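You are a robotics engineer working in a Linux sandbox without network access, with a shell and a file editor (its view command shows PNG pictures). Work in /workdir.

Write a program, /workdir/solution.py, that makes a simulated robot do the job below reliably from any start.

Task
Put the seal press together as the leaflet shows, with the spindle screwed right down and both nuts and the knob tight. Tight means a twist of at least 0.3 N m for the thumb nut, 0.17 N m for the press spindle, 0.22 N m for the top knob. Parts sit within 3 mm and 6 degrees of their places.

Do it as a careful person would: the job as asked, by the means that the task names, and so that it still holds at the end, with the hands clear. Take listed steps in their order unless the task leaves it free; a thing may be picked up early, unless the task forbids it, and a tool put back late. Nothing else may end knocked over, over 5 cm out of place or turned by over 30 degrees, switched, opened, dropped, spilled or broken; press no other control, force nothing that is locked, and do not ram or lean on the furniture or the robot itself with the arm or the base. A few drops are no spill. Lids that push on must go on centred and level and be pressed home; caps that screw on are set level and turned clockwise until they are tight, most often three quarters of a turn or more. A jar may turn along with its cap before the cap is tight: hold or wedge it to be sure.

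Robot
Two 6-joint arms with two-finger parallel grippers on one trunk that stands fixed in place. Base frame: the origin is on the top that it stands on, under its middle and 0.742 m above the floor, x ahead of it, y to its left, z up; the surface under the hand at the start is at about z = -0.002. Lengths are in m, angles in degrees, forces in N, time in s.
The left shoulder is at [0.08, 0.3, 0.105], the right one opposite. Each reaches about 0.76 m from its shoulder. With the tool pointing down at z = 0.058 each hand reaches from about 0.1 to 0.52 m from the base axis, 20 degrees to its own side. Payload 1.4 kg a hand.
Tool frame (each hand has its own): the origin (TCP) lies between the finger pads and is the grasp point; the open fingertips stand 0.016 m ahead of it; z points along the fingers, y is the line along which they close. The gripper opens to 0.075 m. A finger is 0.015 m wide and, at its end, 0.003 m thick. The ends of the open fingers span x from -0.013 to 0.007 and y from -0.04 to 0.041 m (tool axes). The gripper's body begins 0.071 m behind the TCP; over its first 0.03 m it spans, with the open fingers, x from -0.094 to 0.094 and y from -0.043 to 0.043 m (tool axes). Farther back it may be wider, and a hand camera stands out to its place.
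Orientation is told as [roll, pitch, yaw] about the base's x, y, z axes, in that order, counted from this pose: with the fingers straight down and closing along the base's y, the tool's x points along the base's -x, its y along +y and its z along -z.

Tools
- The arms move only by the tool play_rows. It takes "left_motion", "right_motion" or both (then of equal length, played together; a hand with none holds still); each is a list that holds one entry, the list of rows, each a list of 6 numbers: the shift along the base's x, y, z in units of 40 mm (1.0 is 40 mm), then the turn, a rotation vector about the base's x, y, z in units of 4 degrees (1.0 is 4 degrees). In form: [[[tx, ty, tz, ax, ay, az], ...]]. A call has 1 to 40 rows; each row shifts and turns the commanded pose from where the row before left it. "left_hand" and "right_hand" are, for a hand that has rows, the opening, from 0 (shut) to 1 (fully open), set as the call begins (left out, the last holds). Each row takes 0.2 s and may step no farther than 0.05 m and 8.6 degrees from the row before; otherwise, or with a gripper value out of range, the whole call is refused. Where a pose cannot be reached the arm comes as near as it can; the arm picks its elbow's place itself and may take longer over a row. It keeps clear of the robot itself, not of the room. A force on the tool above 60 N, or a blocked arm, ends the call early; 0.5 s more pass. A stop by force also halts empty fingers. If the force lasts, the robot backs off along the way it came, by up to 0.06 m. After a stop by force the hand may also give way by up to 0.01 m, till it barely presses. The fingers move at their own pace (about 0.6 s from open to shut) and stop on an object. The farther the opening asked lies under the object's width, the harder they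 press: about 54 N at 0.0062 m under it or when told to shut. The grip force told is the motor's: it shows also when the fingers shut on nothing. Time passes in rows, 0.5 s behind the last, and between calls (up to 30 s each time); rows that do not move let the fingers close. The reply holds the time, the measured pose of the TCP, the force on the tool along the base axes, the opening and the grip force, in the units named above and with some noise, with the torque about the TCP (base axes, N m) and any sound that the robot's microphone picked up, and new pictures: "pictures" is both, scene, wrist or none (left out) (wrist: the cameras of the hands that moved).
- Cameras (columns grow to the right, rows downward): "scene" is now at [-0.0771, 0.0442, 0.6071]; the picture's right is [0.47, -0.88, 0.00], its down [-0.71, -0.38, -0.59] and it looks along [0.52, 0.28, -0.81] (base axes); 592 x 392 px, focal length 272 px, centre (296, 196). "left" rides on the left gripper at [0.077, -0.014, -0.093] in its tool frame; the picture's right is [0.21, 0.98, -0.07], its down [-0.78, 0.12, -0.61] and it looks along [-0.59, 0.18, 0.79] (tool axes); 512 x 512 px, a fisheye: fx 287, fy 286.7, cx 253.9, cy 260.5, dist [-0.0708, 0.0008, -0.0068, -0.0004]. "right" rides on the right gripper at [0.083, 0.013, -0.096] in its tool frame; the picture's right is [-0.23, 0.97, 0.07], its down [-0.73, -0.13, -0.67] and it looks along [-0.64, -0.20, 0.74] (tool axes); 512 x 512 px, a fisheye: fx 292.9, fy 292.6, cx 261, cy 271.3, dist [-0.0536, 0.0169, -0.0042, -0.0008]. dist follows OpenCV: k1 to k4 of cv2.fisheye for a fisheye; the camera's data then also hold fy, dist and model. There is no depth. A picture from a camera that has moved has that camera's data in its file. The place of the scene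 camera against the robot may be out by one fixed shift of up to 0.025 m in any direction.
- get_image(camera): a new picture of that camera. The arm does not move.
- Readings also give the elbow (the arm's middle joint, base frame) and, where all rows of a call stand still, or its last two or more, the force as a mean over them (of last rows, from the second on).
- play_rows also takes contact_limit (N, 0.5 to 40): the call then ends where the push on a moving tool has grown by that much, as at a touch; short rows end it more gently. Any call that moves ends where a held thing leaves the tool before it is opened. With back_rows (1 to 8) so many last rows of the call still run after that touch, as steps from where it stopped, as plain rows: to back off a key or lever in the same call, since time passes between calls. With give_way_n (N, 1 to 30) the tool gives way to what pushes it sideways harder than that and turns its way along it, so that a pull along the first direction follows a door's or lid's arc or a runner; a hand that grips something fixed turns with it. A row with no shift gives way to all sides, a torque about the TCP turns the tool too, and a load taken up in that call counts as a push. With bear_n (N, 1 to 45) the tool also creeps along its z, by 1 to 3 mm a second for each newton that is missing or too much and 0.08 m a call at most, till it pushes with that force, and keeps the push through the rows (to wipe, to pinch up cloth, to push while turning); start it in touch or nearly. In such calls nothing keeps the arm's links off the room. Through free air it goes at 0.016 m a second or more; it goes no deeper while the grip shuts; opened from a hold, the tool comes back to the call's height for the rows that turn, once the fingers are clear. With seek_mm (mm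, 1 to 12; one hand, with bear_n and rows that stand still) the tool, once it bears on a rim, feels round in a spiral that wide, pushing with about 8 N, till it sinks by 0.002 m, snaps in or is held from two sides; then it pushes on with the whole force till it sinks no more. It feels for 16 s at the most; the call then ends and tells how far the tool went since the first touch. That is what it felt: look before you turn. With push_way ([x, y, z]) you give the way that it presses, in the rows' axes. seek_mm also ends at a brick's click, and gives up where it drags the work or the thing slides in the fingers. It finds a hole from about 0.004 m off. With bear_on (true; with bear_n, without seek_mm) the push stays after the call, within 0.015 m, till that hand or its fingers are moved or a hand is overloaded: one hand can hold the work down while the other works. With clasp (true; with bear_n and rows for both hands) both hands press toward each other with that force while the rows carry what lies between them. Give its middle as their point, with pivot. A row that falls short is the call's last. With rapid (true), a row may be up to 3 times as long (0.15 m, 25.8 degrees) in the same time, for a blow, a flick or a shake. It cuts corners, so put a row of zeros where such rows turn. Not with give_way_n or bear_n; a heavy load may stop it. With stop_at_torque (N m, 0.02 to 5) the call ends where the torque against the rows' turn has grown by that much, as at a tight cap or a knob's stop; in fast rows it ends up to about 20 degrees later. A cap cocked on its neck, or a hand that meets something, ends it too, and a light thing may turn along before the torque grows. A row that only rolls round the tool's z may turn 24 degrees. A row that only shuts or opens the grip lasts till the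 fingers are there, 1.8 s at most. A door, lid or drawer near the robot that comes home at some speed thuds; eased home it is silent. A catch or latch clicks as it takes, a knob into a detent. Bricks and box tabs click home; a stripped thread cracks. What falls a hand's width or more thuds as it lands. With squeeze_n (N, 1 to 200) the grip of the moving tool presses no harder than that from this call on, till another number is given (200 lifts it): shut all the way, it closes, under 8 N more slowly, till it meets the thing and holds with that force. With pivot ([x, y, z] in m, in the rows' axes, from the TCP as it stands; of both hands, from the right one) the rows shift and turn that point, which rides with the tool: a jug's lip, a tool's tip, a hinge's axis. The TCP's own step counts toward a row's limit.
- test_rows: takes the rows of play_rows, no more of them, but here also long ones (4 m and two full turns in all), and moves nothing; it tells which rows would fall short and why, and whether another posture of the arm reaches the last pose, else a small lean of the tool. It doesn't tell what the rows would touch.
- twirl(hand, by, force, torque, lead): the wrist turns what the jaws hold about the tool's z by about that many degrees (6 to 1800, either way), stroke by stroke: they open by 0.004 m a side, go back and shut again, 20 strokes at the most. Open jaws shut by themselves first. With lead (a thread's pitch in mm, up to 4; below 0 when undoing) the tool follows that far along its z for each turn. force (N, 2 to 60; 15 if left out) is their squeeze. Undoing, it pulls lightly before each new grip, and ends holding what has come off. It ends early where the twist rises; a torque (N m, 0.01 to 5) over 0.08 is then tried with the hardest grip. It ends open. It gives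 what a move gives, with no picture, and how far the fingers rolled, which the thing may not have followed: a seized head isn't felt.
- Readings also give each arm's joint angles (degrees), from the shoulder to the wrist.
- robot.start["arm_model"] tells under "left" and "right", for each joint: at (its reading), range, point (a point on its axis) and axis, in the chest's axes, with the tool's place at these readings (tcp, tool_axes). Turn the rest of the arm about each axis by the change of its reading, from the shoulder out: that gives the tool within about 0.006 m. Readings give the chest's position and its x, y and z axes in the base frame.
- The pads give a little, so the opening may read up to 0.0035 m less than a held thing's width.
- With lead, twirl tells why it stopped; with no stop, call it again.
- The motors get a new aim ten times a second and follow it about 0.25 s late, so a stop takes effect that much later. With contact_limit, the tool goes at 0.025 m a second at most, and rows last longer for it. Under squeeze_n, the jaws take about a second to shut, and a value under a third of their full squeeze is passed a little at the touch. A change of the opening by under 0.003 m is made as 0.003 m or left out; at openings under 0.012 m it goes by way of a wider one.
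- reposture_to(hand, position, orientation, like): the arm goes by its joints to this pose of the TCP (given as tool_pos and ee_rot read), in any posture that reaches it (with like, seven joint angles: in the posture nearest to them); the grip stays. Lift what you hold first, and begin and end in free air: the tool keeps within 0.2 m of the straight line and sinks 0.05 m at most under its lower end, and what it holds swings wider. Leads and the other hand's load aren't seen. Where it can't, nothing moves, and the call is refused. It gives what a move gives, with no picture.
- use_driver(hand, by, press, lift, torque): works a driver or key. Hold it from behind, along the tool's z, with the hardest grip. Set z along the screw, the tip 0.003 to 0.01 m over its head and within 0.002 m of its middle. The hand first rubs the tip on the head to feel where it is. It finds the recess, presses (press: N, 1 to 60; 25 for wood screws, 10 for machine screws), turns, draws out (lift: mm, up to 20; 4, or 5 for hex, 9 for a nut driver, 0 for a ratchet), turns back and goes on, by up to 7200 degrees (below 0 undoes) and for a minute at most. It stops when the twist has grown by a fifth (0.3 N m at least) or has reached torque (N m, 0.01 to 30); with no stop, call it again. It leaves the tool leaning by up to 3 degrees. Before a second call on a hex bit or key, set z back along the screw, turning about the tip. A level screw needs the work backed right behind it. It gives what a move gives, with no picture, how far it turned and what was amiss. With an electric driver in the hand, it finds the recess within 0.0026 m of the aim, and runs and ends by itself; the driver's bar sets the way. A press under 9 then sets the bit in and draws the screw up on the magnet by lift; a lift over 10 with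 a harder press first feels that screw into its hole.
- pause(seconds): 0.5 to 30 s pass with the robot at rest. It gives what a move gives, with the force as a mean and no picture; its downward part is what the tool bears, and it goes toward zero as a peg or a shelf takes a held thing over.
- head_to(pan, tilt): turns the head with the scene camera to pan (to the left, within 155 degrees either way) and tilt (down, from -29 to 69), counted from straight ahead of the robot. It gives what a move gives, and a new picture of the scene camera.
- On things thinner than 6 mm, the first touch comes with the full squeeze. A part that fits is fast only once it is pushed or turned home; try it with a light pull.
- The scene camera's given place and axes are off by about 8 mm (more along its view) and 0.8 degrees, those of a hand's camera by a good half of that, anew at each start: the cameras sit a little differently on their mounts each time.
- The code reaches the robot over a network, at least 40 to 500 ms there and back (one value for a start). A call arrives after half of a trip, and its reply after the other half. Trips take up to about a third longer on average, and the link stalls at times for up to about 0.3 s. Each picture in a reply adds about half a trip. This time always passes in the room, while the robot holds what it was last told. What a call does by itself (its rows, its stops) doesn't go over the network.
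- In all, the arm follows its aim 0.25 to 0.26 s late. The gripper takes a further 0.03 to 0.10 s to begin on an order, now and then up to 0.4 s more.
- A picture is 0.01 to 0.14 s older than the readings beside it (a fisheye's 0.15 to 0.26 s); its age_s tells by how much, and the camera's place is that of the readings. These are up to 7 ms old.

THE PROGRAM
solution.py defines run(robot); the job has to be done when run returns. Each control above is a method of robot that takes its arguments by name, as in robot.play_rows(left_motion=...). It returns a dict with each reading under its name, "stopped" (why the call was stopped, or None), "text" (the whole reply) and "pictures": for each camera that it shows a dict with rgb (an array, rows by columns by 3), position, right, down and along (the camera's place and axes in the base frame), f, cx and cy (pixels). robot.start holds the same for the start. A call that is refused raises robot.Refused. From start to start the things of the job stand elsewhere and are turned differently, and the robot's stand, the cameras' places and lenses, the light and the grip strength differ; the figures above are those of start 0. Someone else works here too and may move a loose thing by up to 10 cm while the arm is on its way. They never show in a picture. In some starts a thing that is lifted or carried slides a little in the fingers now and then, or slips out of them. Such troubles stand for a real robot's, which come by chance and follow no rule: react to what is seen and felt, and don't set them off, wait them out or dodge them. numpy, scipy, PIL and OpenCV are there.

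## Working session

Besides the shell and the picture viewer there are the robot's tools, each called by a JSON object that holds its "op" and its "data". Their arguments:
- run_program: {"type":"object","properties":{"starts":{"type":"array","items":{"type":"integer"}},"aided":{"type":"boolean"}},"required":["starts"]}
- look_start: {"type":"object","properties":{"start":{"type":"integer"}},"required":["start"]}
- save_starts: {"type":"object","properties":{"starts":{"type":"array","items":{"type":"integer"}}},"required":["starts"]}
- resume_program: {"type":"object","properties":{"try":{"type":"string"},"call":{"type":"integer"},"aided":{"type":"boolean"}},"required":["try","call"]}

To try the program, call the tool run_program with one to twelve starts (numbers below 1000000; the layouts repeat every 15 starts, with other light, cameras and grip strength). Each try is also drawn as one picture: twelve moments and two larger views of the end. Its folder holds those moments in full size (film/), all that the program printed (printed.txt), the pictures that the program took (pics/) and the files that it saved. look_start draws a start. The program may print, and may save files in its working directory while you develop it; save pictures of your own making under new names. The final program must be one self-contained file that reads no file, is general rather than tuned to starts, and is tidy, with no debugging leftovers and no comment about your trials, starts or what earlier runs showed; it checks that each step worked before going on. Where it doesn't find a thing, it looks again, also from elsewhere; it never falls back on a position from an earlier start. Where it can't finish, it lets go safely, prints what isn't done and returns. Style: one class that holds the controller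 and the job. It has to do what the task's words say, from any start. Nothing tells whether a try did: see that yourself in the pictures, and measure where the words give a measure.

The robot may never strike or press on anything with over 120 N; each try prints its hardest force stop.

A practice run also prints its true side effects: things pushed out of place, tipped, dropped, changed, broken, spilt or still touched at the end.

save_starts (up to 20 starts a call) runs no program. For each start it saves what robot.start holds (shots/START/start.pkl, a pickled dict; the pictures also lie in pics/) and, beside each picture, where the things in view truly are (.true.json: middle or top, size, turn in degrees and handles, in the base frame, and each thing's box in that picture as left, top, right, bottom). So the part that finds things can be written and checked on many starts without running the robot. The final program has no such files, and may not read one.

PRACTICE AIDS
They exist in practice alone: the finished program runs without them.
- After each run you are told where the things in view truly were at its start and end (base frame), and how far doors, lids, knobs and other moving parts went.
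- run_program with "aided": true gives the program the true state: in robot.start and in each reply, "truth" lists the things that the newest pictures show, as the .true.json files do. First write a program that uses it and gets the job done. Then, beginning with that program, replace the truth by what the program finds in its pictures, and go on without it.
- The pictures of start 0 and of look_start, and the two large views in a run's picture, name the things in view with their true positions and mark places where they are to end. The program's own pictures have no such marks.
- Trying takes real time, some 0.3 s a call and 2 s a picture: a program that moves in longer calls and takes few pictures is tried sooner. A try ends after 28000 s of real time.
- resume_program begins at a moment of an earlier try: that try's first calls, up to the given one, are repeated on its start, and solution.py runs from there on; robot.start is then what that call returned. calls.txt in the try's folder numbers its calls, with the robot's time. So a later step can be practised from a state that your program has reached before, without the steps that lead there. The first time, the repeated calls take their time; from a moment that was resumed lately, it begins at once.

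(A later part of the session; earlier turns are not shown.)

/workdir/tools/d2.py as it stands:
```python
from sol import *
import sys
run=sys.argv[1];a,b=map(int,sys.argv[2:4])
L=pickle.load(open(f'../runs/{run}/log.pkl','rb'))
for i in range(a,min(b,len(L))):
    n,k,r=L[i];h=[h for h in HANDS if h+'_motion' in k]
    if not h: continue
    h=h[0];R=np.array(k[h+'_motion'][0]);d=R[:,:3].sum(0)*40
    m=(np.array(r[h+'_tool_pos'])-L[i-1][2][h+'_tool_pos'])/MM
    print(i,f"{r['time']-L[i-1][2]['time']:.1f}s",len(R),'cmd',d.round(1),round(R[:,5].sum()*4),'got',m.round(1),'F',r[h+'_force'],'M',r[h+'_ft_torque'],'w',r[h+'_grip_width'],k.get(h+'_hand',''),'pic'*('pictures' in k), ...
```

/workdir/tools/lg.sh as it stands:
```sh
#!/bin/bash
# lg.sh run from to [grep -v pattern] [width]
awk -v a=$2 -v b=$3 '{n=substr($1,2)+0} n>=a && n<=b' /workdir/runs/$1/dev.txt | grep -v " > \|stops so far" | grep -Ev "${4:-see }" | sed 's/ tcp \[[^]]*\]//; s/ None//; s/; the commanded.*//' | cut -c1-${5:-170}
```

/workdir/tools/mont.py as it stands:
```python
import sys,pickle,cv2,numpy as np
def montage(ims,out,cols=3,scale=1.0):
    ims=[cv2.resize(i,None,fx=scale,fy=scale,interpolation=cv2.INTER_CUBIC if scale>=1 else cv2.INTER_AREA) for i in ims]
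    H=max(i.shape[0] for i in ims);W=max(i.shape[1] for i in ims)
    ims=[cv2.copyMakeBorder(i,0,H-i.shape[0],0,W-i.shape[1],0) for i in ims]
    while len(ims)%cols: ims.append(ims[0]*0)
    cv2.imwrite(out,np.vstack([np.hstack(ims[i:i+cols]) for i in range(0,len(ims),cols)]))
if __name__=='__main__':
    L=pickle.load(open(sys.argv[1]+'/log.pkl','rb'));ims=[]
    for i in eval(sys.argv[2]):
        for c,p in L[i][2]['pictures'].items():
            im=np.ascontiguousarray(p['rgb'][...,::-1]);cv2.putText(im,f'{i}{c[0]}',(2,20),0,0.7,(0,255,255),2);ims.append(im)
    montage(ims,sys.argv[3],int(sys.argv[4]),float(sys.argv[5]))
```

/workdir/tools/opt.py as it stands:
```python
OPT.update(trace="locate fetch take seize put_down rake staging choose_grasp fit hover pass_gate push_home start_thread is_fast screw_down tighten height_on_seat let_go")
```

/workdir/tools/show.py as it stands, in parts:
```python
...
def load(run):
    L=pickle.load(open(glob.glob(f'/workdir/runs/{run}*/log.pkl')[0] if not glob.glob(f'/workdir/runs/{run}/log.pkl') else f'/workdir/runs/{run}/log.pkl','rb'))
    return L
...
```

View /workdir/tmp/a.png

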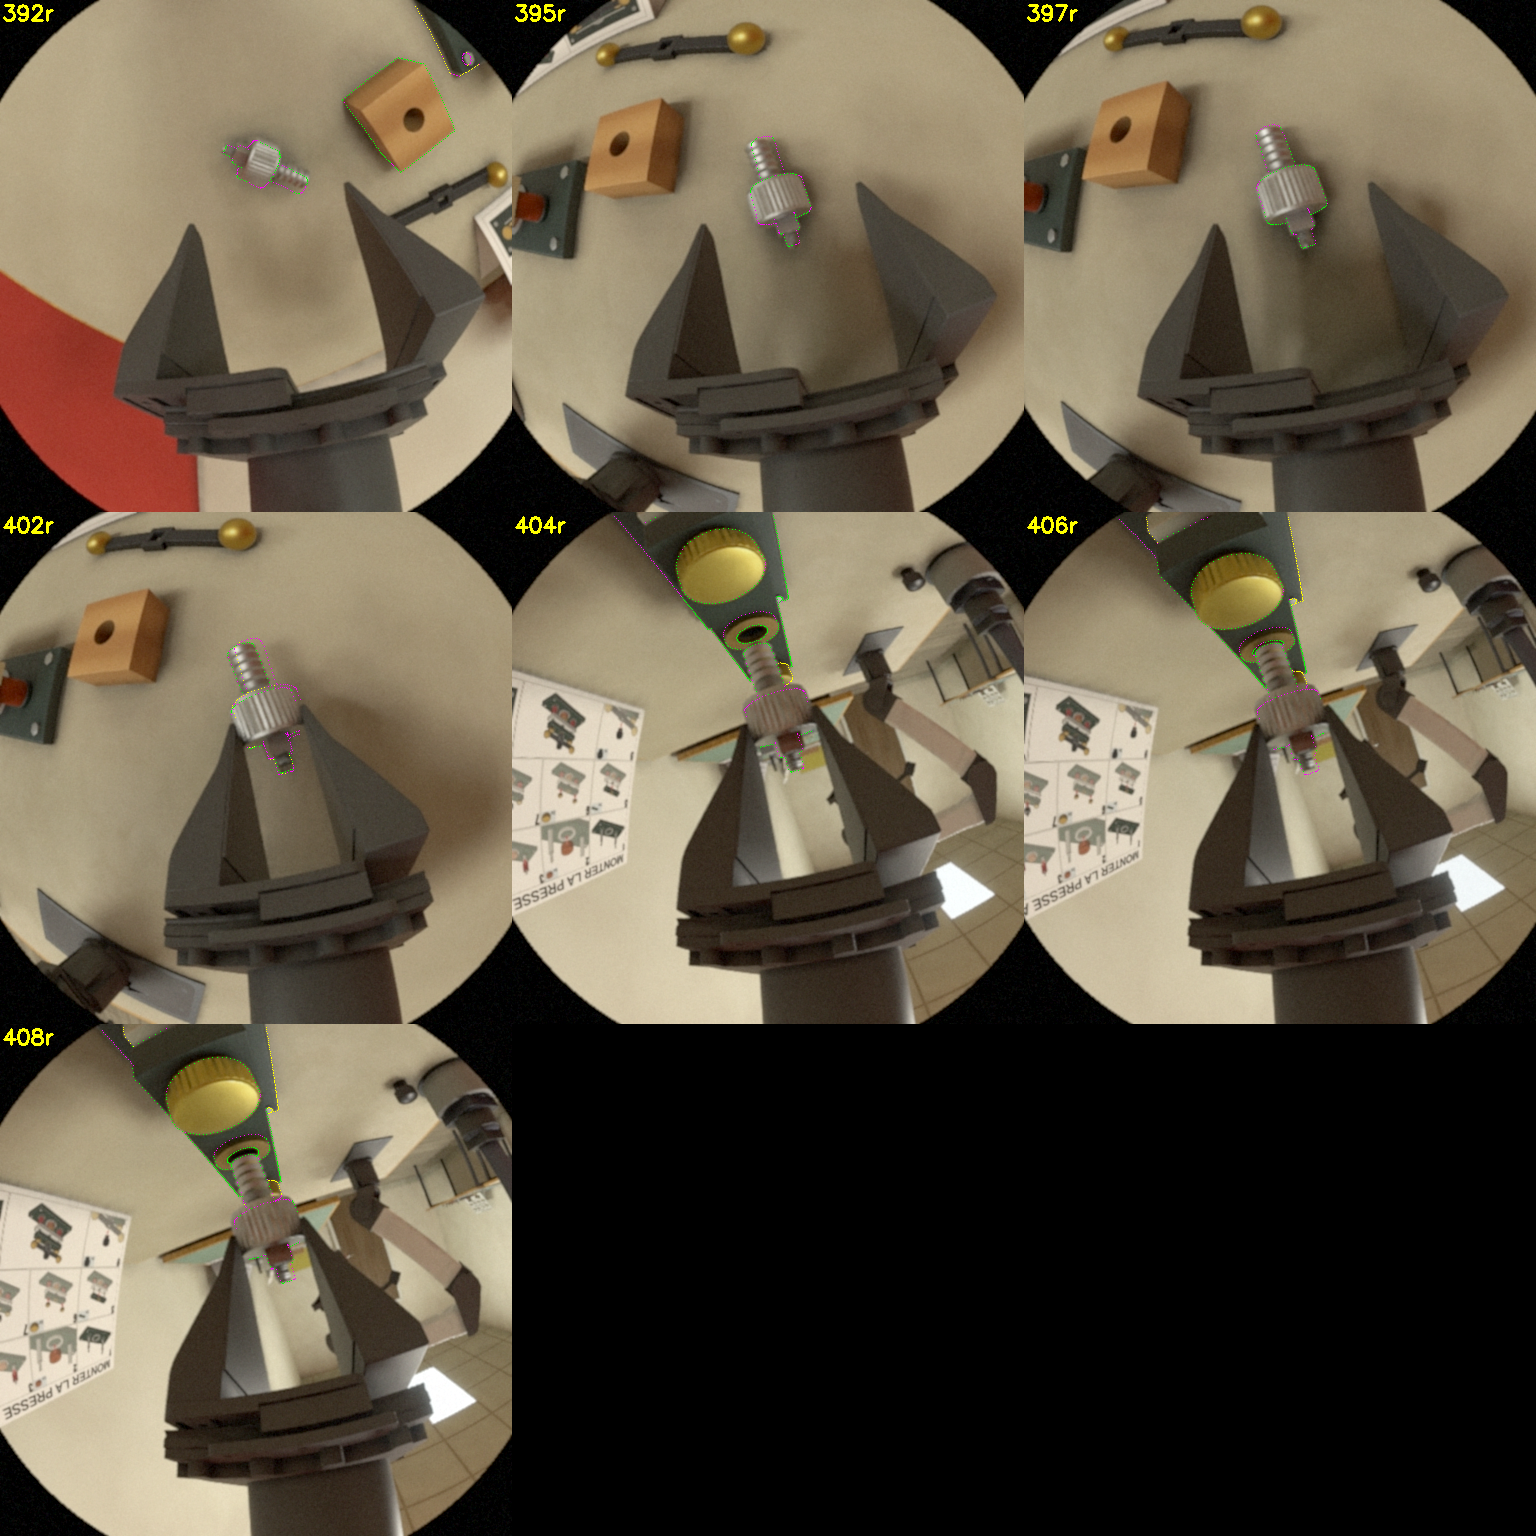

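```bash
cd /workdir/tools && python3 d2.py 018_start31 438 443 | cut -c1-200; echo; python3 d2.py 018_start39 429 435 | cut -c1-200; echo; grep -h "TROUBLE\|STOPPED.*force" ../runs/018_start39/dev.txt | cut -c1-200; ./lg.sh 018_start39 433 520 "see |hover" 200 | head -30
```

```text
438 1.2s 1 cmd [0. 0. 0.] 0 got [0.2 0.  0. ] F [-0.4, 0.0, -2.0] M [0.02, 0.06, 0.0] w 0.075  pic yaw 90.6 [-178.0]
439 1.7s 1 cmd [0. 0. 0.] 0 got [ 0.7 -0.1  0.1] F [6.7, 4.2, -0.5] M [0.01, 0.08, -0.03] w 0.047 0.626895851310784  yaw 90.6 [-178.0]
440 1.8s 4 cmd [ -3.9  -1.  -17.7] -1 got [ -3.1  -1.2 -18.8] F [7.4, 4.2, 0.3] M [0.01, 0.06, 0.04] w 0.047   yaw 90.4 [-178.0]
441 1.9s 1 cmd [0. 0. 0.] 0 got [1.1 0.  0.3] F [6.7, 4.4, 1.0] M [0.02, 0.08, -0.01] w 0.0157 0.0  yaw 90.1 [179.0]
442 3.6s 13 cmd [28.9 19.2 39.1] 0 got [32.7 24.  35.9] F [1.0, 0.8, -5.1] M [0.14, -0.12, 0.02] w 0.0157   yaw 89.8 [-170.0]

429 1.3s 1 cmd [0. 0. 0.] 0 got [ -0.9  -4.7 -14.6] F [-1.1, 1.0, 12.8] M [-0.48, 1.36, -0.11] w 0.0459 0.6072261168072177  yaw -145.8 [-70.0]
430 2.1s 7 cmd [  4.2  -1.1 -33.3] 2 got [  0.7   4.1 -13.1] F [-6.4, -12.2, 53.7] M [-1.44, 5.95, 1.2] w 0.0456   yaw -147.3 [-70.0]
431 1.0s 1 cmd [0. 0. 0.] 0 got [ 2.1 -3.9  9.7] F [-0.5, -4.4, 18.2] M [-0.68, 1.99, 0.71] w 0.0341 0.0  yaw -146.9 [-65.0]
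432 1.4s 4 cmd [-17.6  -9.6  35.3] 0 got [-17.5  -6.9  24. ] F [1.0, -0.4, -2.4] M [-0.03, -0.04, 0.0] w 0.0347   yaw -146.6 []
433 0.9s 1 cmd [0. 0. 0.] 0 got [-0.4  0.8  0.9] F [0.5, -1.0, -2.6] M [-0.06, -0.02, -0.04] w 0.0347  pic yaw -146.7 []
434 1.4s 3 cmd [-0.  0. 20.] 0 got [-0.4 -0.5 19.3] F [1.5, -1.1, -2.3] M [0.0, -0.06, -0.03] w 0.0347   yaw -146.5 []

[431 839s]    STOPPED play_rows stopped in row 1 (left hand): the force on the tool passed its limit at 60 N (the readings are from after the stop); the commanded pose is now the measured one
[433 841s] !!! TROUBLE the spindle is not in the fingers @ step>fetch>take>sight_load>check_grip
[793 1246s] !!! TROUBLE the spindle does not catch its thread @ step>fit>start_thread
[433 841s] !!! TROUBLE the spindle is not in the fingers @ step>fetch>take>sight_load>check_grip
[437 847s] < let_go w 46.5 F [0.4 -1.0 -1.9] M [-0.05 -0.04 -0.1]
[439 850s] === MARK recovered cpu 96 wall 878
[439 850s] < height_on_seat w 46.5 F [0.8 -1.2 -2.3] M [-0.02 -0.01 -0.05] [0.314 0.039 0.008] yaw 123.0 tilt 90
[442 857s]   FOUND block True face 0 sc 0.97 col 0.57 len 412 chi 0 [224. 75. 13.] err [-0.7 1.5 3.3] true [0.225 0.074 0.01] yaw -135.0 tilt 0
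[442 857s]   FOUND spindle True face 90 sc 0.66 col 0.62 len 274 chi 1 [308. 36. 11.] err [0.6 0.6 2.8] true [0.314 0.039 0.008] yaw 123.0 tilt 90
[442 857s]   not found ['knob']
[444 866s]   FOUND spindle True face 90 sc 0.73 col 0.45 len 307 chi 2 [308. 37. 11.] err [0.4 1.8 3.1] true [0.314 0.039 0.008] yaw 123.0 tilt 90
[444 866s]   not found ['knob']
[444 866s]  < locate w 74.7 F [-0.4 0.5 -1.9] M [-0.03 -0.02 0.0] [0.314 0.039 0.008] yaw 123.0 tilt 90
[444 866s]  < choose_grasp [-7.4 0.1 44.8] w 74.7 F [-0.4 0.5 -1.9] M [-0.03 -0.02 0.0] [0.314 0.039 0.008] yaw 123.0 tilt 90
[452 886s]   < seize w 30.7 F [-3.2 3.8 2.1] M [-0.08 0.05 0.03] part [-111.4 -134.4 15.6] tilt [-55.8 13.] yaw 174.3 [0.315 0.038 0.008] yaw 123.0 tilt 90
[454 888s]  < take w 30.7 F [1.1 -0.5 -4.7] M [0.0 -0.05 -0.02] part [-119.9 -133.7 48.7] tilt [-55.7 13.3] yaw 179.1 [0.309 0.033 0.04] yaw 123.0 tilt 91
[454 888s] < fetch w 30.7 F [1.1 -0.5 -4.7] M [0.0 -0.05 -0.02] part [-119.9 -133.7 48.7] tilt [-55.7 13.3] yaw 179.1 [0.309 0.033 0.04] yaw 123.0 tilt 91
[479 920s]   < is_fast False w 30.7 F [0.6 0.0 -4.1] M [-0.14 0.02 -0.02] part [0.3 -1.5 98.2] tilt [-0.2 1.1] yaw -0.5 [0.332 0.232 0.125] yaw -129.0 tilt 1
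[503 945s]   < is_fast False w 30.7 F [0.5 -0.3 -4.1] M [-0.11 0.05 -0.04] part [0.6 -1.5 98.1] tilt [-0.2 0.9] yaw -0.1 [0.333 0.231 0.125] yaw -129.0 tilt 0
```

```bash
cd /workdir/tools && python3 d2.py 018_start33 455 490 | cut -c1-190
```

```text
455 1.1s 1 cmd [0. 0. 0.] 0 got [1.6 0.8 1.1] F [-1.6, -2.0, -1.2] M [-0.06, -0.01, 0.02] w 0.0437 0.5887389398126797  yaw -76.6 [118.0]
456 4.7s 20 cmd [5.  0.6 0.7] 236 got [3.6 1.4 0. ] F [2.8, 3.2, 0.2] M [-0.07, -0.01, -0.02] w 0.0437   yaw 156.7 [131.0]
457 1.5s 1 cmd [0. 0. 0.] 0 got [-0.4 -1.9 -0.2] F [2.1, 2.5, -0.4] M [-0.34, 0.19, -0.05] w 0.0317 0.0  yaw 157.9 [131.0]
458 5.9s 20 cmd [-2.4 -5.5 -2.4] -236 got [-3.3 -5.1 -3. ] F [1.6, 1.1, 1.0] M [-0.06, -0.06, 0.04] w 0.0315   yaw -75.3 [-104.0]
459 1.2s 1 cmd [0. 0. 0.] 0 got [ 0.8  1.6 -0.2] F [-0.7, -0.8, -1.2] M [0.0, 0.07, 0.05] w 0.0446 0.5887389398126797  yaw -76.8 [-104.0]
460 4.7s 20 cmd [5.7 0.8 2. ] 236 got [5.3 0.8 3.5] F [2.0, 2.8, 1.5] M [0.02, 0.06, -0.06] w 0.0446   yaw 156.6 [-104.0]
461 1.7s 1 cmd [0. 0. 0.] 0 got [ 0.4  0.6 -0.5] F [-2.0, -1.7, 0.3] M [-0.05, -0.03, -0.04] w 0.0317 0.0  yaw 158.1 [-104.0]
462 6.0s 20 cmd [-8.   3.  -3.9] -236 got [-8.1  1.5 -3.2] F [2.7, 1.4, 2.3] M [0.08, -0.26, 0.02] w 0.0317   yaw -74.9 [22.0]
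463 1.1s 1 cmd [0. 0. 0.] 0 got [ 2.   0.9 -0.1] F [1.7, 1.5, 1.1] M [-0.02, -0.01, 0.06] w 0.0437 0.5887389398126797  yaw -76.4 [21.0]
464 4.8s 20 cmd [5.  0.6 0.7] 236 got [ 6.8 -2.5  1.9] F [2.2, 2.9, 3.0] M [0.03, 0.01, -0.05] w 0.0437   yaw 156.6 [50.0]
465 1.7s 1 cmd [0. 0. 0.] 0 got [-0.3  0.4 -0.2] F [2.1, 1.4, 3.1] M [-0.08, 0.0, -0.06] w 0.032 0.0  yaw 158.1 [50.0]
466 1.3s 20 cmd [-7.3  0.9 -2.6] -236 got [-0.4 -0.2  0.5] F [1.1, 0.8, 2.2] M [0.36, -0.18, -0.04] w 0.032   yaw 153.1 [47.0]
467 1.2s 1 cmd [0. 0. 0.] 0 got [-1.6 -3.   0.5] F [0.9, 1.8, 1.9] M [0.02, 0.0, -0.07] w 0.0437 0.5887389398126797  yaw 154.3 [48.0]
468 3.1s 9 cmd [-2.8 -3.6 -1.1] -89 got [ 0.   3.7 -1.6] F [0.7, 1.9, 1.5] M [0.04, 0.04, 1.14] w 0.0476   yaw 72.4 [48.0]
469 0.9s 1 cmd [0. 0. 0.] 0 got [ 0.6 -1.1  0.1] F [2.4, 4.8, 5.1] M [-0.05, -0.12, 1.62] w 0.0462 0.0  yaw 74.1 [48.0]
470 1.8s 2 cmd [ 2.1 -4.3  1.1] -11 got [-0.7 -1.6  1.8] F [1.2, -0.2, 2.9] M [0.12, 0.32, -0.09] w 0.0315   yaw 56.4 [46.0]
471 0.9s 1 cmd [-0.6  1.5 -1.3] 1 got [ 0.1  0.1 -0.2] F [-5.6, -2.3, -0.2] M [-0.2, -0.32, 0.01] w 0.0315   yaw 56.8 [46.0]
472 0.9s 1 cmd [-1.   0.5 -0. ] -6 got [-0.3  0.3  0. ] F [-3.4, -4.6, 0.2] M [0.15, -0.17, 0.02] w 0.0315   yaw 53.7 [43.0]
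473 1.0s 1 cmd [-0.2 -0.1 -0. ] -5 got [ 0.1 -0.7 -0.1] F [-1.9, -1.2, 1.4] M [-0.27, 0.01, 0.07] w 0.0315   yaw 48.3 [38.0]
474 0.9s 1 cmd [-0.2 -0.1 -0. ] -5 got [-0.2  0.5 -0.3] F [-3.8, -4.1, 0.6] M [0.15, -0.18, 0.06] w 0.0315   yaw 43.6 [33.0]
475 0.9s 1 cmd [-0.1  0.1  0.3] -5 got [-0.2 -0.2  0. ] F [5.7, 3.0, 5.4] M [-0.2, 0.2, 0.07] w 0.0315   yaw 38.5 [28.0]
476 0.9s 1 cmd [1.4 1.2 0.8] -5 got [ 0.2 -0.6  0.1] F [3.6, 2.2, 1.9] M [-0.06, -0.2, 0.06] w 0.0315   yaw 33.5 [23.0]
477 1.0s 1 cmd [ 0.4  0.4 -0.2] -5 got [-0.5  0.3 -0.1] F [5.4, 3.6, 3.4] M [-0.17, 0.12, 0.05] w 0.0315   yaw 28.7 [18.0]
478 0.9s 1 cmd [-0.2 -0.  -0.1] -5 got [-0.2  0.  -0.5] F [5.3, 3.3, 5.7] M [-0.22, 0.25, 0.11] w 0.0315   yaw 23.7 [13.0]
479 1.0s 1 cmd [-0.2 -0.  -0.1] -5 got [ 0.  -0.1 -0.1] F [-1.5, -3.0, 0.0] M [0.26, -0.03, 0.13] w 0.0315   yaw 19.4 [9.0]
480 0.9s 1 cmd [-0.2 -0.  -0.1] -5 got [-0.4 -0.5  0.3] F [4.5, 2.8, 4.0] M [-0.29, 0.29, 0.12] w 0.0315   yaw 14.2 [4.0]
481 0.9s 1 cmd [-0.2  0.  -0.1] -5 got [-0.5  0.4 -0.1] F [1.9, 0.2, 0.2] M [0.34, -0.07, 0.14] w 0.0315   yaw 9.7 [-1.0]
482 0.9s 1 cmd [-0.2  0.  -0.1] -5 got [ 0.1 -0.6 -0.1] F [4.2, 1.1, 2.5] M [-0.04, 0.03, 0.21] w 0.0315   yaw 4.8 [-6.0]
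483 0.9s 1 cmd [-0.2  0.  -0.1] -5 got [-0.3 -0.1 -0.1] F [5.0, 2.5, 4.4] M [-0.27, 0.32, 0.34] w 0.0315   yaw 0.0 [-10.0]
484 1.7s 1 cmd [0. 0. 0.] 0 got [-0.3  0.   0. ] F [0.1, 0.7, 0.1] M [0.03, -0.01, 0.04] w 0.0444 0.5933333333333334  yaw -1.0 [-12.0]
485 1.5s 4 cmd [-2.9 -4.3 30.4] 4 got [ 0.4  2.7 29.6] F [-3.7, -2.7, -3.5] M [0.06, -0.03, -0.04] w 0.0444   yaw 0.2 [-12.0]
486 2.6s 9 cmd [ 3.9  4.4 17.9] 42 got [-2.  -1.5 18.6] F [0.0, 0.2, 1.7] M [-0.03, 0.04, -0.03] w 0.075 1.0  yaw 42.9 []
487 0.9s 1 cmd [0. 0. 0.] 0 got [1.4 1.2 0. ] F [0.3, -1.0, 2.0] M [-0.01, 0.0, -0.07] w 0.075  pic yaw 42.9 []
488 1.2s 1 cmd [ 1.4 -5.5  7.4] -3 got [ 5.4 -0.7  7.1] F [-2.9, -1.9, -2.6] M [0.05, 0.01, 0.09] w 0.075 1.0  yaw 42.0 []
489 0.9s 1 cmd [0. 0. 0.] 0 got [-1.8 -1.6  0. ] F [-2.4, -0.3, -1.4] M [0.01, 0.0, 0.02] w 0.075  pic yaw 41.8 []
```

```bash
cd /workdir/tools && ./lg.sh 018_start33 418 500 "see (base|cand|sleeve|nut|die|plate|bridge|knob|fly|block)" 230; python3 - <<'E'
from sol import *
L=pickle.load(open('../runs/018_start33/log.pkl','rb'))
for i in list(range(440,472,2))+[468,469,483,484]:
    r=L[i][2]
    print(i,r['right_tool_pos'],r['right_ee_rot'],r['right_joint angles'],[(t['centre'],t['tilt']) for t in r['truth'] if t['name']=='press spindle'])
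E
```

```text
[423 762s]   < is_fast False w 0.0 F [-2.9 -4.6 -3.8] M [-0.06 -0.04 -0.04] part [-18.8 6.9 94.] tilt [1. -3.6] yaw -135.8 [0.31 -0.097 0.126] yaw -130.0 tilt 0
[427 778s] !!! TROUBLE the spindle is not in the fingers @ step>fit>start_thread>hover>sight_load>check_grip
[429 781s] < let_go w 12.0 F [-3.0 -0.6 -2.5] M [-0.01 -0.1 0.02]
[429 781s] === MARK recovered cpu 51 wall 822
[433 790s]  see spindle OK sc 0.50 sh 1.00 len 269 d 0.20 chi 5 [3.2 -2.3 -4.3 -1.8 -0.9 -0.2] err [2.1 -0.7 -14.1] true [0.31 -0.097 0.126] yaw -158.0 tilt 0
[433 790s] < height_on_seat -0.0009 w 75.0 F [-0.5 0.0 2.1] M [0.04 -0.02 -0.03] [0.31 -0.097 0.126] yaw -158.0 tilt 0
[466 895s]  STOPPED play_rows stopped in row 3 (right hand): the torque grew by the amount asked
[470 902s]   STOPPED play_rows stopped in row 2 (right hand): the held thing left the tool
[484 916s]  < tighten (-0.7854,True) w 44.4 F [0.1 0.7 0.1] M [0.03 -0.01 0.04] [0.31 -0.097 0.116] yaw -12.0 tilt 0
[485 917s] < screw_down w 44.4 F [-3.7 -2.7 -3.5] M [0.06 -0.03 -0.04] [0.31 -0.097 0.116] yaw -12.0 tilt 0
[487 921s]  see spindle OK sc 0.73 sh 1.00 len 308 d 0.18 chi 6 [0.8 0.4 5.5 -0.4 -0.8 -3.3] err [2. -0.9 0.8] true [0.31 -0.097 0.116] yaw -12.0 tilt 0
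[487 921s] < height_on_seat 0.0040 w 75.0 F [0.3 -1.0 2.0] M [-0.01 0.0 -0.07] [0.31 -0.097 0.116] yaw -12.0 tilt 0
[487 921s] !!! TROUBLE the spindle does not sit home @ step
[487 921s] === MARK recovered cpu 52 wall 985
[489 923s]  see spindle OK sc 0.72 sh 1.00 len 299 d 0.18 chi 1 [0.4 0.5 1.6 -0.1 -0.4 -1.] err [1.6 -1.4 1.9] true [0.31 -0.097 0.116] yaw -12.0 tilt 0
[489 923s] < height_on_seat 0.0051 w 75.0 F [-2.4 -0.3 -1.4] M [0.01 0.0 0.02] [0.31 -0.097 0.116] yaw -12.0 tilt 0
440 [0.3156, -0.0964, 0.1275] [1.2, 0.1, 156.6] [46.0, 8.9, 0.0, 94.5, 77.7, 90.5, -110.6] [([0.31, -0.097, 0.124], 0)]
442 [0.3107, -0.0976, 0.1239] [-1.0, -1.3, -74.7] [31.9, 8.8, 0.0, 95.1, 77.4, 91.0, 106.6] [([0.31, -0.097, 0.123], 0)]
444 [0.3179, -0.0942, 0.126] [1.6, 0.8, 157.5] [46.4, 9.6, 0.0, 94.1, 77.5, 91.3, -111.1] [([0.31, -0.097, 0.123], 0)]
446 [0.3101, -0.096, 0.1228] [-0.9, -1.0, -75.7] [32.1, 8.6, 0.0, 95.7, 76.9, 90.7, 107.8] [([0.31, -0.097, 0.122], 0)]
448 [0.3156, -0.0963, 0.1238] [1.2, 0.2, 155.9] [46.1, 9.0, 0.0, 95.1, 76.9, 90.6, -109.8] [([0.31, -0.097, 0.122], 0)]
450 [0.3109, -0.098, 0.1209] [-0.9, -1.6, -75.4] [32.0, 8.8, 0.0, 95.8, 76.8, 91.3, 107.5] [([0.31, -0.097, 0.121], 0)]
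452 [0.3173, -0.0974, 0.1231] [1.6, 0.7, 156.7] [46.1, 9.1, 0.0, 95.3, 76.8, 91.2, -110.6] [([0.31, -0.097, 0.121], 0)]
454 [0.31, -0.0951, 0.1201] [-1.1, -1.2, -76.0] [32.3, 8.9, 0.0, 96.0, 76.6, 90.8, 108.3] [([0.31, -0.097, 0.119], 0)]
456 [0.3152, -0.0929, 0.1212] [1.4, 0.1, 156.7] [46.6, 9.5, 0.0, 95.1, 76.6, 90.6, -110.2] [([0.31, -0.097, 0.119], 0)]
458 [0.3115, -0.0999, 0.118] [-0.8, -1.3, -75.3] [31.6, 8.5, 0.0, 96.8, 75.9, 91.0, 106.9] [([0.31, -0.097, 0.118], 0)]
460 [0.3176, -0.0975, 0.1213] [1.5, 0.8, 156.6] [46.0, 9.1, 0.0, 95.8, 76.3, 91.3, -110.5] [([0.31, -0.097, 0.118], 0)]
462 [0.3099, -0.0954, 0.1176] [-0.6, -0.9, -74.9] [32.2, 8.5, 0.0, 96.9, 75.4, 90.7, 107.2] [([0.31, -0.097, 0.117], 0)]
464 [0.3187, -0.097, 0.1194] [1.5, 0.9, 156.6] [46.0, 9.3, 0.0, 95.9, 75.8, 91.4, -110.6] [([0.31, -0.097, 0.117], 0)]
466 [0.318, -0.0968, 0.1197] [2.1, 1.2, 153.1] [46.5, 10.3, 0.0, 94.8, 76.6, 91.8, -106.6] [([0.31, -0.097, 0.117], 0)]
468 [0.3164, -0.0961, 0.1186] [1.6, 0.6, 72.4] [41.8, 21.9, 0.0, 79.9, 79.5, 88.9, -30.6] [([0.31, -0.097, 0.117], 0)]
470 [0.3163, -0.0988, 0.1205] [-0.8, 1.1, 56.4] [40.7, 22.1, 0.0, 79.3, 79.4, 91.1, -15.6] [([0.31, -0.097, 0.117], 0)]
468 [0.3164, -0.0961, 0.1186] [1.6, 0.6, 72.4] [41.8, 21.9, 0.0, 79.9, 79.5, 88.9, -30.6] [([0.31, -0.097, 0.117], 0)]
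469 [0.317, -0.0972, 0.1187] [1.6, 0.6, 74.1] [41.9, 21.7, 0.0, 80.2, 79.5, 88.9, -32.3] [([0.31, -0.097, 0.117], 0)]
483 [0.3142, -0.1, 0.1193] [-1.2, -0.5, 0.0] [34.4, 19.5, 0.0, 82.9, 77.9, 91.2, 34.5] [([0.31, -0.097, 0.116], 0)]
484 [0.3139, -0.1, 0.1193] [-1.3, -0.5, -1.0] [34.4, 19.4, 0.0, 83.0, 77.9, 91.4, 35.4] [([0.31, -0.097, 0.116], 0)]
```

```bash
cd /workdir/tools && ./lg.sh 018_start31 425 460 "see (base|sleeve|nut|die|plate|bridge|knob|fly|block)" 200; grep "FOUND spindle" ../runs/018_start31/dev.txt | cut -c1-200;  python3 show.py 018_start31 "[i for i in range(430,452) if L[i][2]['pictures']][:6]" 2 130,60,256,256 3 && echo ok
```

```text
[425 902s]   see cand spindle face 90 m 0.00 sc 0.75 col 0.07 sh 0.64 len 172 [453. -66. 16.]
[425 902s]   see cand spindle face 90 m 0.00 sc 0.79 col 0.05 sh 0.63 len 168 [437. -105. 16.]
[425 902s]   see cand spindle face 90 m 0.00 sc 0.50 col 0.12 sh 0.78 len 212 [475. -127. 16.]
[425 902s]   see cand spindle face 90 m 0.00 sc 0.47 col 0.06 sh 0.61 len 173 [405. -73. 16.]
[425 902s]   not found ['spindle']
[425 902s]   see spindle no sc 0.38 sh 1.00 len 261 d 0.26 chi -1 [-0.1 -0.2 0.4 0.1 -0.1 -0.1] err [21.2 11. -2.7] true [0.464 -0.12 0.016] yaw -178.0 tilt 90
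[427 907s]   see cand spindle face 90 m 0.00 sc 0.78 col 0.22 sh 0.71 len 182 [462. -77. 16.]
[427 907s]   see cand spindle face 90 m 0.09 sc 0.56 col 0.51 sh 0.80 len 199 [471. -138. 16.]
[427 907s]   see cand spindle face 90 m 0.00 sc 0.45 col 0.08 sh 0.65 len 179 [409. -81. 16.]
[427 907s]   see cand spindle face 90 m 0.00 sc 0.51 col 0.44 sh 0.75 len 197 [471. -143. 16.]
[427 907s]   FOUND spindle True face 90 sc 0.56 col 0.51 len 199 chi 1 [464. -108. 15.] err [-0.1 3.5 -0.6] true [0.464 -0.12 0.016] yaw -178.0 tilt 90
[429 913s]   see cand spindle face 90 m 0.00 sc 0.70 col 0.17 sh 0.64 len 220 [453. -66. 16.]
[429 913s]   see cand spindle face 90 m 0.00 sc 0.70 col 0.08 sh 0.61 len 219 [459. -92. 16.]
[429 913s]   not found ['spindle']
[429 913s]   see spindle OK sc 0.43 sh 1.00 len 343 d 0.17 chi 5 [5.8 -2.8 1.3 -1. -0.8 -0.3] err [1. 3.7 -2.4] true [0.464 -0.12 0.016] yaw -178.0 tilt 90
[429 913s]  < locate w 75.0 F [-0.3 -1.3 1.1] M [-0.03 0.08 -0.02] [0.464 -0.12 0.016] yaw -178.0 tilt 90
[429 913s]  < choose_grasp w 75.0 F [-0.3 -1.3 1.1] M [-0.03 0.08 -0.02] [0.464 -0.12 0.016] yaw -178.0 tilt 90
[429 913s]   < choose_grasp w 75.0 F [-0.3 -1.3 1.1] M [-0.03 0.08 -0.02] [0.464 -0.12 0.016] yaw -178.0 tilt 90
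[429 913s]   < choose_grasp w 75.0 F [-0.3 -1.3 1.1] M [-0.03 0.08 -0.02] [0.464 -0.12 0.016] yaw -178.0 tilt 90
[429 913s]   < choose_grasp w 75.0 F [-0.3 -1.3 1.1] M [-0.03 0.08 -0.02] [0.464 -0.12 0.016] yaw -178.0 tilt 90
[429 913s]   < choose_grasp w 75.0 F [-0.3 -1.3 1.1] M [-0.03 0.08 -0.02] [0.464 -0.12 0.016] yaw -178.0 tilt 90
[429 913s]   < choose_grasp w 75.0 F [-0.3 -1.3 1.1] M [-0.03 0.08 -0.02] [0.464 -0.12 0.016] yaw -178.0 tilt 90
[429 913s]   < choose_grasp [-7.7 0. 45.7] w 75.0 F [-0.3 -1.3 1.1] M [-0.03 0.08 -0.02] [0.464 -0.12 0.016] yaw -178.0 tilt 90
[429 913s]  < staging (right,[-7.9 0. 44.7],[390.2 -299.1 15.7]) w 75.0 F [-0.3 -1.3 1.1] M [-0.03 0.08 -0.02] [0.464 -0.12 0.016] yaw -178.0 tilt 90
[431 921s]  see spindle OK sc 0.48 sh 1.00 len 350 d 0.17 chi 7 [-0.6 0.4 -1.4 0.8 -0.3 -1.4] err [0.6 2.8 -1.1] true [0.464 -0.12 0.016] yaw -178.0 tilt 90
[434 930s]    see spindle OK sc 0.43 sh 1.00 len 413 d 0.14 chi 15 [6.8 1.1 4. 1.2 -0.6 0.4] err [0.2 5.4 -2.6] true [0.464 -0.12 0.016] yaw -178.0 tilt 90
[436 934s]    see spindle OK sc 0.45 sh 1.00 len 431 d 0.13 chi 21 [3.3 -0.4 8.7 1.6 -0.3 0.1] err [1.2 12.2 -3.3] true [0.464 -0.12 0.016] yaw -178.0 tilt 90
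[438 937s]    see spindle OK sc 0.43 sh 1.00 len 448 d 0.12 chi 5 [-2.1 3.9 0.2 -0.1 0.1 -0.1] err [-2.2 12.6 -2.6] true [0.464 -0.12 0.016] yaw -178.0 tilt 90
[441 943s] !!! TROUBLE the spindle is not in the fingers @ step>fetch>take>seize>check_grip
[445 955s] < let_go w 27.7 F [-3.0 -3.1 -1.8] M [0.03 0.02 -0.04]
[445 955s] === MARK recovered cpu 72 wall 937
[445 955s] < height_on_seat w 27.7 F [-3.0 -3.1 -1.8] M [0.03 0.02 -0.04] [0.276 -0.026 0.016] yaw 152.0 tilt 90
[447 958s]   see cand spindle face 90 m 0.19 sc 0.64 col 0.70 sh 1.00 len 352 [294. 6. 16.]
[447 958s]   see cand spindle face 90 m 0.00 sc 0.49 col 0.46 sh 1.00 len 353 [250. -70. 16.]
[447 958s]   see cand spindle face 90 m 0.00 sc 0.47 col 0.59 sh 1.00 len 368 [262. -46. 16.]
[447 958s]   FOUND spindle True face 90 sc 0.64 col 0.70 len 352 chi 2 [274. -30. 15.] err [2.3 2.9 -1.] true [0.276 -0.026 0.016] yaw 152.0 tilt 90
[447 958s]  < locate w 75.0 F [3.0 5.9 0.6] M [-0.05 0.0 0.0] [0.276 -0.026 0.016] yaw 152.0 tilt 90
[447 958s]  < choose_grasp w 75.0 F [3.0 5.9 0.6] M [-0.05 0.0 0.0] [0.276 -0.026 0.016] yaw 152.0 tilt 90
[447 958s]   < choose_grasp w 75.0 F [3.0 5.9 0.6] M [-0.05 0.0 0.0] [0.276 -0.026 0.016] yaw 152.0 tilt 90
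[447 958s]   < choose_grasp w 75.0 F [3.0 5.9 0.6] M [-0.05 0.0 0.0] [0.276 -0.026 0.016] yaw 152.0 tilt 90
[447 958s]   < choose_grasp w 75.0 F [3.0 5.9 0.6] M [-0.05 0.0 0.0] [0.276 -0.026 0.016] yaw 152.0 tilt 90
[447 958s]   < choose_grasp w 75.0 F [3.0 5.9 0.6] M [-0.05 0.0 0.0] [0.276 -0.026 0.016] yaw 152.0 tilt 90
[447 958s]   < choose_grasp w 75.0 F [3.0 5.9 0.6] M [-0.05 0.0 0.0] [0.276 -0.026 0.016] yaw 152.0 tilt 90
[447 958s]   < choose_grasp w 75.0 F [3.0 5.9 0.6] M [-0.05 0.0 0.0] [0.276 -0.026 0.016] yaw 152.0 tilt 90
[447 958s]   < choose_grasp w 75.0 F [3.0 5.9 0.6] M [-0.05 0.0 0.0] [0.276 -0.026 0.016] yaw 152.0 tilt 90
[447 958s]   < choose_grasp w 75.0 F [3.0 5.9 0.6] M [-0.05 0.0 0.0] [0.276 -0.026 0.016] yaw 152.0 tilt 90
[447 958s]   < choose_grasp w 75.0 F [3.0 5.9 0.6] M [-0.05 0.0 0.0] [0.276 -0.026 0.016] yaw 152.0 tilt 90
[447 958s]   < choose_grasp w 75.0 F [3.0 5.9 0.6] M [-0.05 0.0 0.0] [0.276 -0.026 0.016] yaw 152.0 tilt 90
[447 958s]   < choose_grasp w 75.0 F [3.0 5.9 0.6] M [-0.05 0.0 0.0] [0.276 -0.026 0.016] yaw 152.0 tilt 90
[447 958s]   < choose_grasp w 75.0 F [3.0 5.9 0.6] M [-0.05 0.0 0.0] [0.276 -0.026 0.016] yaw 152.0 tilt 90
[447 958s]   < choose_grasp w 75.0 F [3.0 5.9 0.6] M [-0.05 0.0 0.0] [0.276 -0.026 0.016] yaw 152.0 tilt 90
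[447 958s]   < choose_grasp w 75.0 F [3.0 5.9 0.6] M [-0.05 0.0 0.0] [0.276 -0.026 0.016] yaw 152.0 tilt 90
[447 958s]   < choose_grasp w 75.0 F [3.0 5.9 0.6] M [-0.05 0.0 0.0] [0.276 -0.026 0.016] yaw 152.0 tilt 90
[447 958s]   < choose_grasp w 75.0 F [3.0 5.9 0.6] M [-0.05 0.0 0.0] [0.276 -0.026 0.016] yaw 152.0 tilt 90
[447 958s]   < choose_grasp w 75.0 F [3.0 5.9 0.6] M [-0.05 0.0 0.0] [0.276 -0.026 0.016] yaw 152.0 tilt 90
[447 958s]   < choose_grasp w 75.0 F [3.0 5.9 0.6] M [-0.05 0.0 0.0] [0.276 -0.026 0.016] yaw 152.0 tilt 90
[447 958s]   < choose_grasp w 75.0 F [3.0 5.9 0.6] M [-0.05 0.0 0.0] [0.276 -0.026 0.016] yaw 152.0 tilt 90
[447 958s]   < choose_grasp w 75.0 F [3.0 5.9 0.6] M [-0.05 0.0 0.0] [0.276 -0.026 0.016] yaw 152.0 tilt 90
[447 958s]   < choose_grasp w 75.0 F [3.0 5.9 0.6] M [-0.05 0.0 0.0] [0.276 -0.026 0.016] yaw 152.0 tilt 90
[447 958s]   < choose_grasp w 75.0 F [3.0 5.9 0.6] M [-0.05 0.0 0.0] [0.276 -0.026 0.016] yaw 152.0 tilt 90
[447 958s]   < choose_grasp w 75.0 F [3.0 5.9 0.6] M [-0.05 0.0 0.0] [0.276 -0.026 0.016] yaw 152.0 tilt 90
[447 958s]   < choose_grasp w 75.0 F [3.0 5.9 0.6] M [-0.05 0.0 0.0] [0.276 -0.026 0.016] yaw 152.0 tilt 90
[447 958s]   < choose_grasp w 75.0 F [3.0 5.9 0.6] M [-0.05 0.0 0.0] [0.276 -0.026 0.016] yaw 152.0 tilt 90
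[447 958s]   < choose_grasp w 75.0 F [3.0 5.9 0.6] M [-0.05 0.0 0.0] [0.276 -0.026 0.016] yaw 152.0 tilt 90
[447 958s]   < choose_grasp w 75.0 F [3.0 5.9 0.6] M [-0.05 0.0 0.0] [0.276 -0.026 0.016] yaw 152.0 tilt 90
[447 958s]   < choose_grasp w 75.0 F [3.0 5.9 0.6] M [-0.05 0.0 0.0] [0.276 -0.026 0.016] yaw 152.0 tilt 90
[447 958s]   < choose_grasp w 75.0 F [3.0 5.9 0.6] M [-0.05 0.0 0.0] [0.276 -0.026 0.016] yaw 152.0 tilt 90
[447 958s]   < choose_grasp w 75.0 F [3.0 5.9 0.6] M [-0.05 0.0 0.0] [0.276 -0.026 0.016] yaw 152.0 tilt 90
[447 958s]   < choose_grasp w 75.0 F [3.0 5.9 0.6] M [-0.05 0.0 0.0] [0.276 -0.026 0.016] yaw 152.0 tilt 90
[447 958s]   < choose_grasp w 75.0 F [3.0 5.9 0.6] M [-0.05 0.0 0.0] [0.276 -0.026 0.016] yaw 152.0 tilt 90
[447 958s]   < choose_grasp w 75.0 F [3.0 5.9 0.6] M [-0.05 0.0 0.0] [0.276 -0.026 0.016] yaw 152.0 tilt 90
[447 958s]   < choose_grasp w 75.0 F [3.0 5.9 0.6] M [-0.05 0.0 0.0] [0.276 -0.026 0.016] yaw 152.0 tilt 90
[447 958s]   < choose_grasp w 75.0 F [3.0 5.9 0.6] M [-0.05 0.0 0.0] [0.276 -0.026 0.016] yaw 152.0 tilt 90
[447 958s]   < choose_grasp w 75.0 F [3.0 5.9 0.6] M [-0.05 0.0 0.0] [0.276 -0.026 0.016] yaw 152.0 tilt 90
[447 958s]   < choose_grasp w 75.0 F [3.0 5.9 0.6] M [-0.05 0.0 0.0] [0.276 -0.026 0.016] yaw 152.0 tilt 90
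[447 958s]   < choose_grasp w 75.0 F [3.0 5.9 0.6] M [-0.05 0.0 0.0] [0.276 -0.026 0.016] yaw 152.0 tilt 90
[447 958s]   < choose_grasp w 75.0 F [3.0 5.9 0.6] M [-0.05 0.0 0.0] [0.276 -0.026 0.016] yaw 152.0 tilt 90
[447 958s]   < choose_grasp w 75.0 F [3.0 5.9 0.6] M [-0.05 0.0 0.0] [0.276 -0.026 0.016] yaw 152.0 tilt 90
[447 958s]   < choose_grasp w 75.0 F [3.0 5.9 0.6] M [-0.05 0.0 0.0] [0.276 -0.026 0.016] yaw 152.0 tilt 90
[447 958s]   < choose_grasp w 75.0 F [3.0 5.9 0.6] M [-0.05 0.0 0.0] [0.276 -0.026 0.016] yaw 152.0 tilt 90
[447 958s]   < choose_grasp w 75.0 F [3.0 5.9 0.6] M [-0.05 0.0 0.0] [0.276 -0.026 0.016] yaw 152.0 tilt 90
[447 958s]   < choose_grasp w 75.0 F [3.0 5.9 0.6] M [-0.05 0.0 0.0] [0.276 -0.026 0.016] yaw 152.0 tilt 90
[447 958s]   < choose_grasp w 75.0 F [3.0 5.9 0.6] M [-0.05 0.0 0.0] [0.276 -0.026 0.016] yaw 152.0 tilt 90
[447 958s]   < choose_grasp w 75.0 F [3.0 5.9 0.6] M [-0.05 0.0 0.0] [0.276 -0.026 0.016] yaw 152.0 tilt 90
[447 958s]   < choose_grasp w 75.0 F [3.0 5.9 0.6] M [-0.05 0.0 0.0] [0.276 -0.026 0.016] yaw 152.0 tilt 90
[447 958s]   < choose_grasp [-6.9 0. 47.6] w 75.0 F [3.0 5.9 0.6] M [-0.05 0.0 0.0] [0.276 -0.026 0.016] yaw 152.0 tilt 90
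[447 958s]  < staging (right,[-8. 0.1 43.6],[255.8 -37.6 15.6]) w 75.0 F [3.0 5.9 0.6] M [-0.05 0.0 0.0] [0.276 -0.026 0.016] yaw 152.0 tilt 90
[449 966s]  see spindle OK sc 0.68 sh 1.00 len 335 d 0.20 chi 4 [0.4 0.6 1.1 0.7 -2.5 -0.3] err [2.4 2.6 -1.] true [0.276 -0.026 0.016] yaw 152.0 tilt 90
[452 971s]    see spindle OK sc 0.63 sh 1.00 len 418 d 0.17 chi 3 [2.3 -2.2 -2.6 -0.3 -0.1 -0.] err [1.5 4.6 -1.6] true [0.276 -0.026 0.016] yaw 152.0 tilt 90
[454 974s]    see spindle OK sc 0.59 sh 1.00 len 431 d 0.16 chi 0 [0.5 0.8 -0.5 0. 0.1 0.4] err [2.2 4.5 -1.8] true [0.276 -0.026 0.016] yaw 152.0 tilt 90
[457 980s]   < seize w 32.5 F [-3.1 -3.2 2.5] M [0.05 -0.04 -0.01] part [173.2 -57.8 14.] tilt [-13. 55.8] yaw 105.2 [0.276 -0.026 0.016] yaw 152.0 tilt 90
[459 982s]   see spindle held OK sc 0.66 sh 0.74 len 349 d 0.14 chi 5 [-1.9 0.5 1.7 0.6 -0. -0.3] err [1.8 3.2 0.3] true [0.279 -0.023 0.048] yaw 154.0 tilt 91
[459 982s]  < take w 32.5 F [0.2 1.2 -5.8] M [-0.01 -0.04 -0.04] part [172.5 -60.7 46.3] tilt [-12.7 55.9] yaw 93.0 [0.279 -0.023 0.048] yaw 154.0 tilt 91
[3 6s] FOUND spindle True face 90 sc 0.72 col 0.68 len 69 chi 1 [515. -106. 15.] err [-11.1 -5.3 -1.2] true [0.518 -0.103 0.016] yaw -153.0 tilt 90
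[413 866s]   FOUND spindle True face 90 sc 0.75 col 0.52 len 291 chi 1 [512. -106. 16.] err [1.3 0.9 -0.3] true [0.518 -0.103 0.016] yaw -153.0 tilt 90
[419 885s]   FOUND spindle True face 90 sc 0.65 col 0.68 len 348 chi 6 [480. -116. 14.] err [2.2 1. -2.7] true [0.483 -0.11 0.016] yaw 147.0 tilt 90
[427 907s]   FOUND spindle True face 90 sc 0.56 col 0.51 len 199 chi 1 [464. -108. 15.] err [-0.1 3.5 -0.6] true [0.464 -0.12 0.016] yaw -178.0 tilt 90
[447 958s]   FOUND spindle True face 90 sc 0.64 col 0.70 len 352 chi 2 [274. -30. 15.] err [2.3 2.9 -1.] true [0.276 -0.026 0.016] yaw 152.0 tilt 90
[470 1001s]   FOUND spindle True face 90 sc 0.71 col 0.69 len 325 chi 2 [210. -39. 17.] err [1.1 3.3 0.7] true [0.217 -0.042 0.016] yaw 93.0 tilt 90
ok
```

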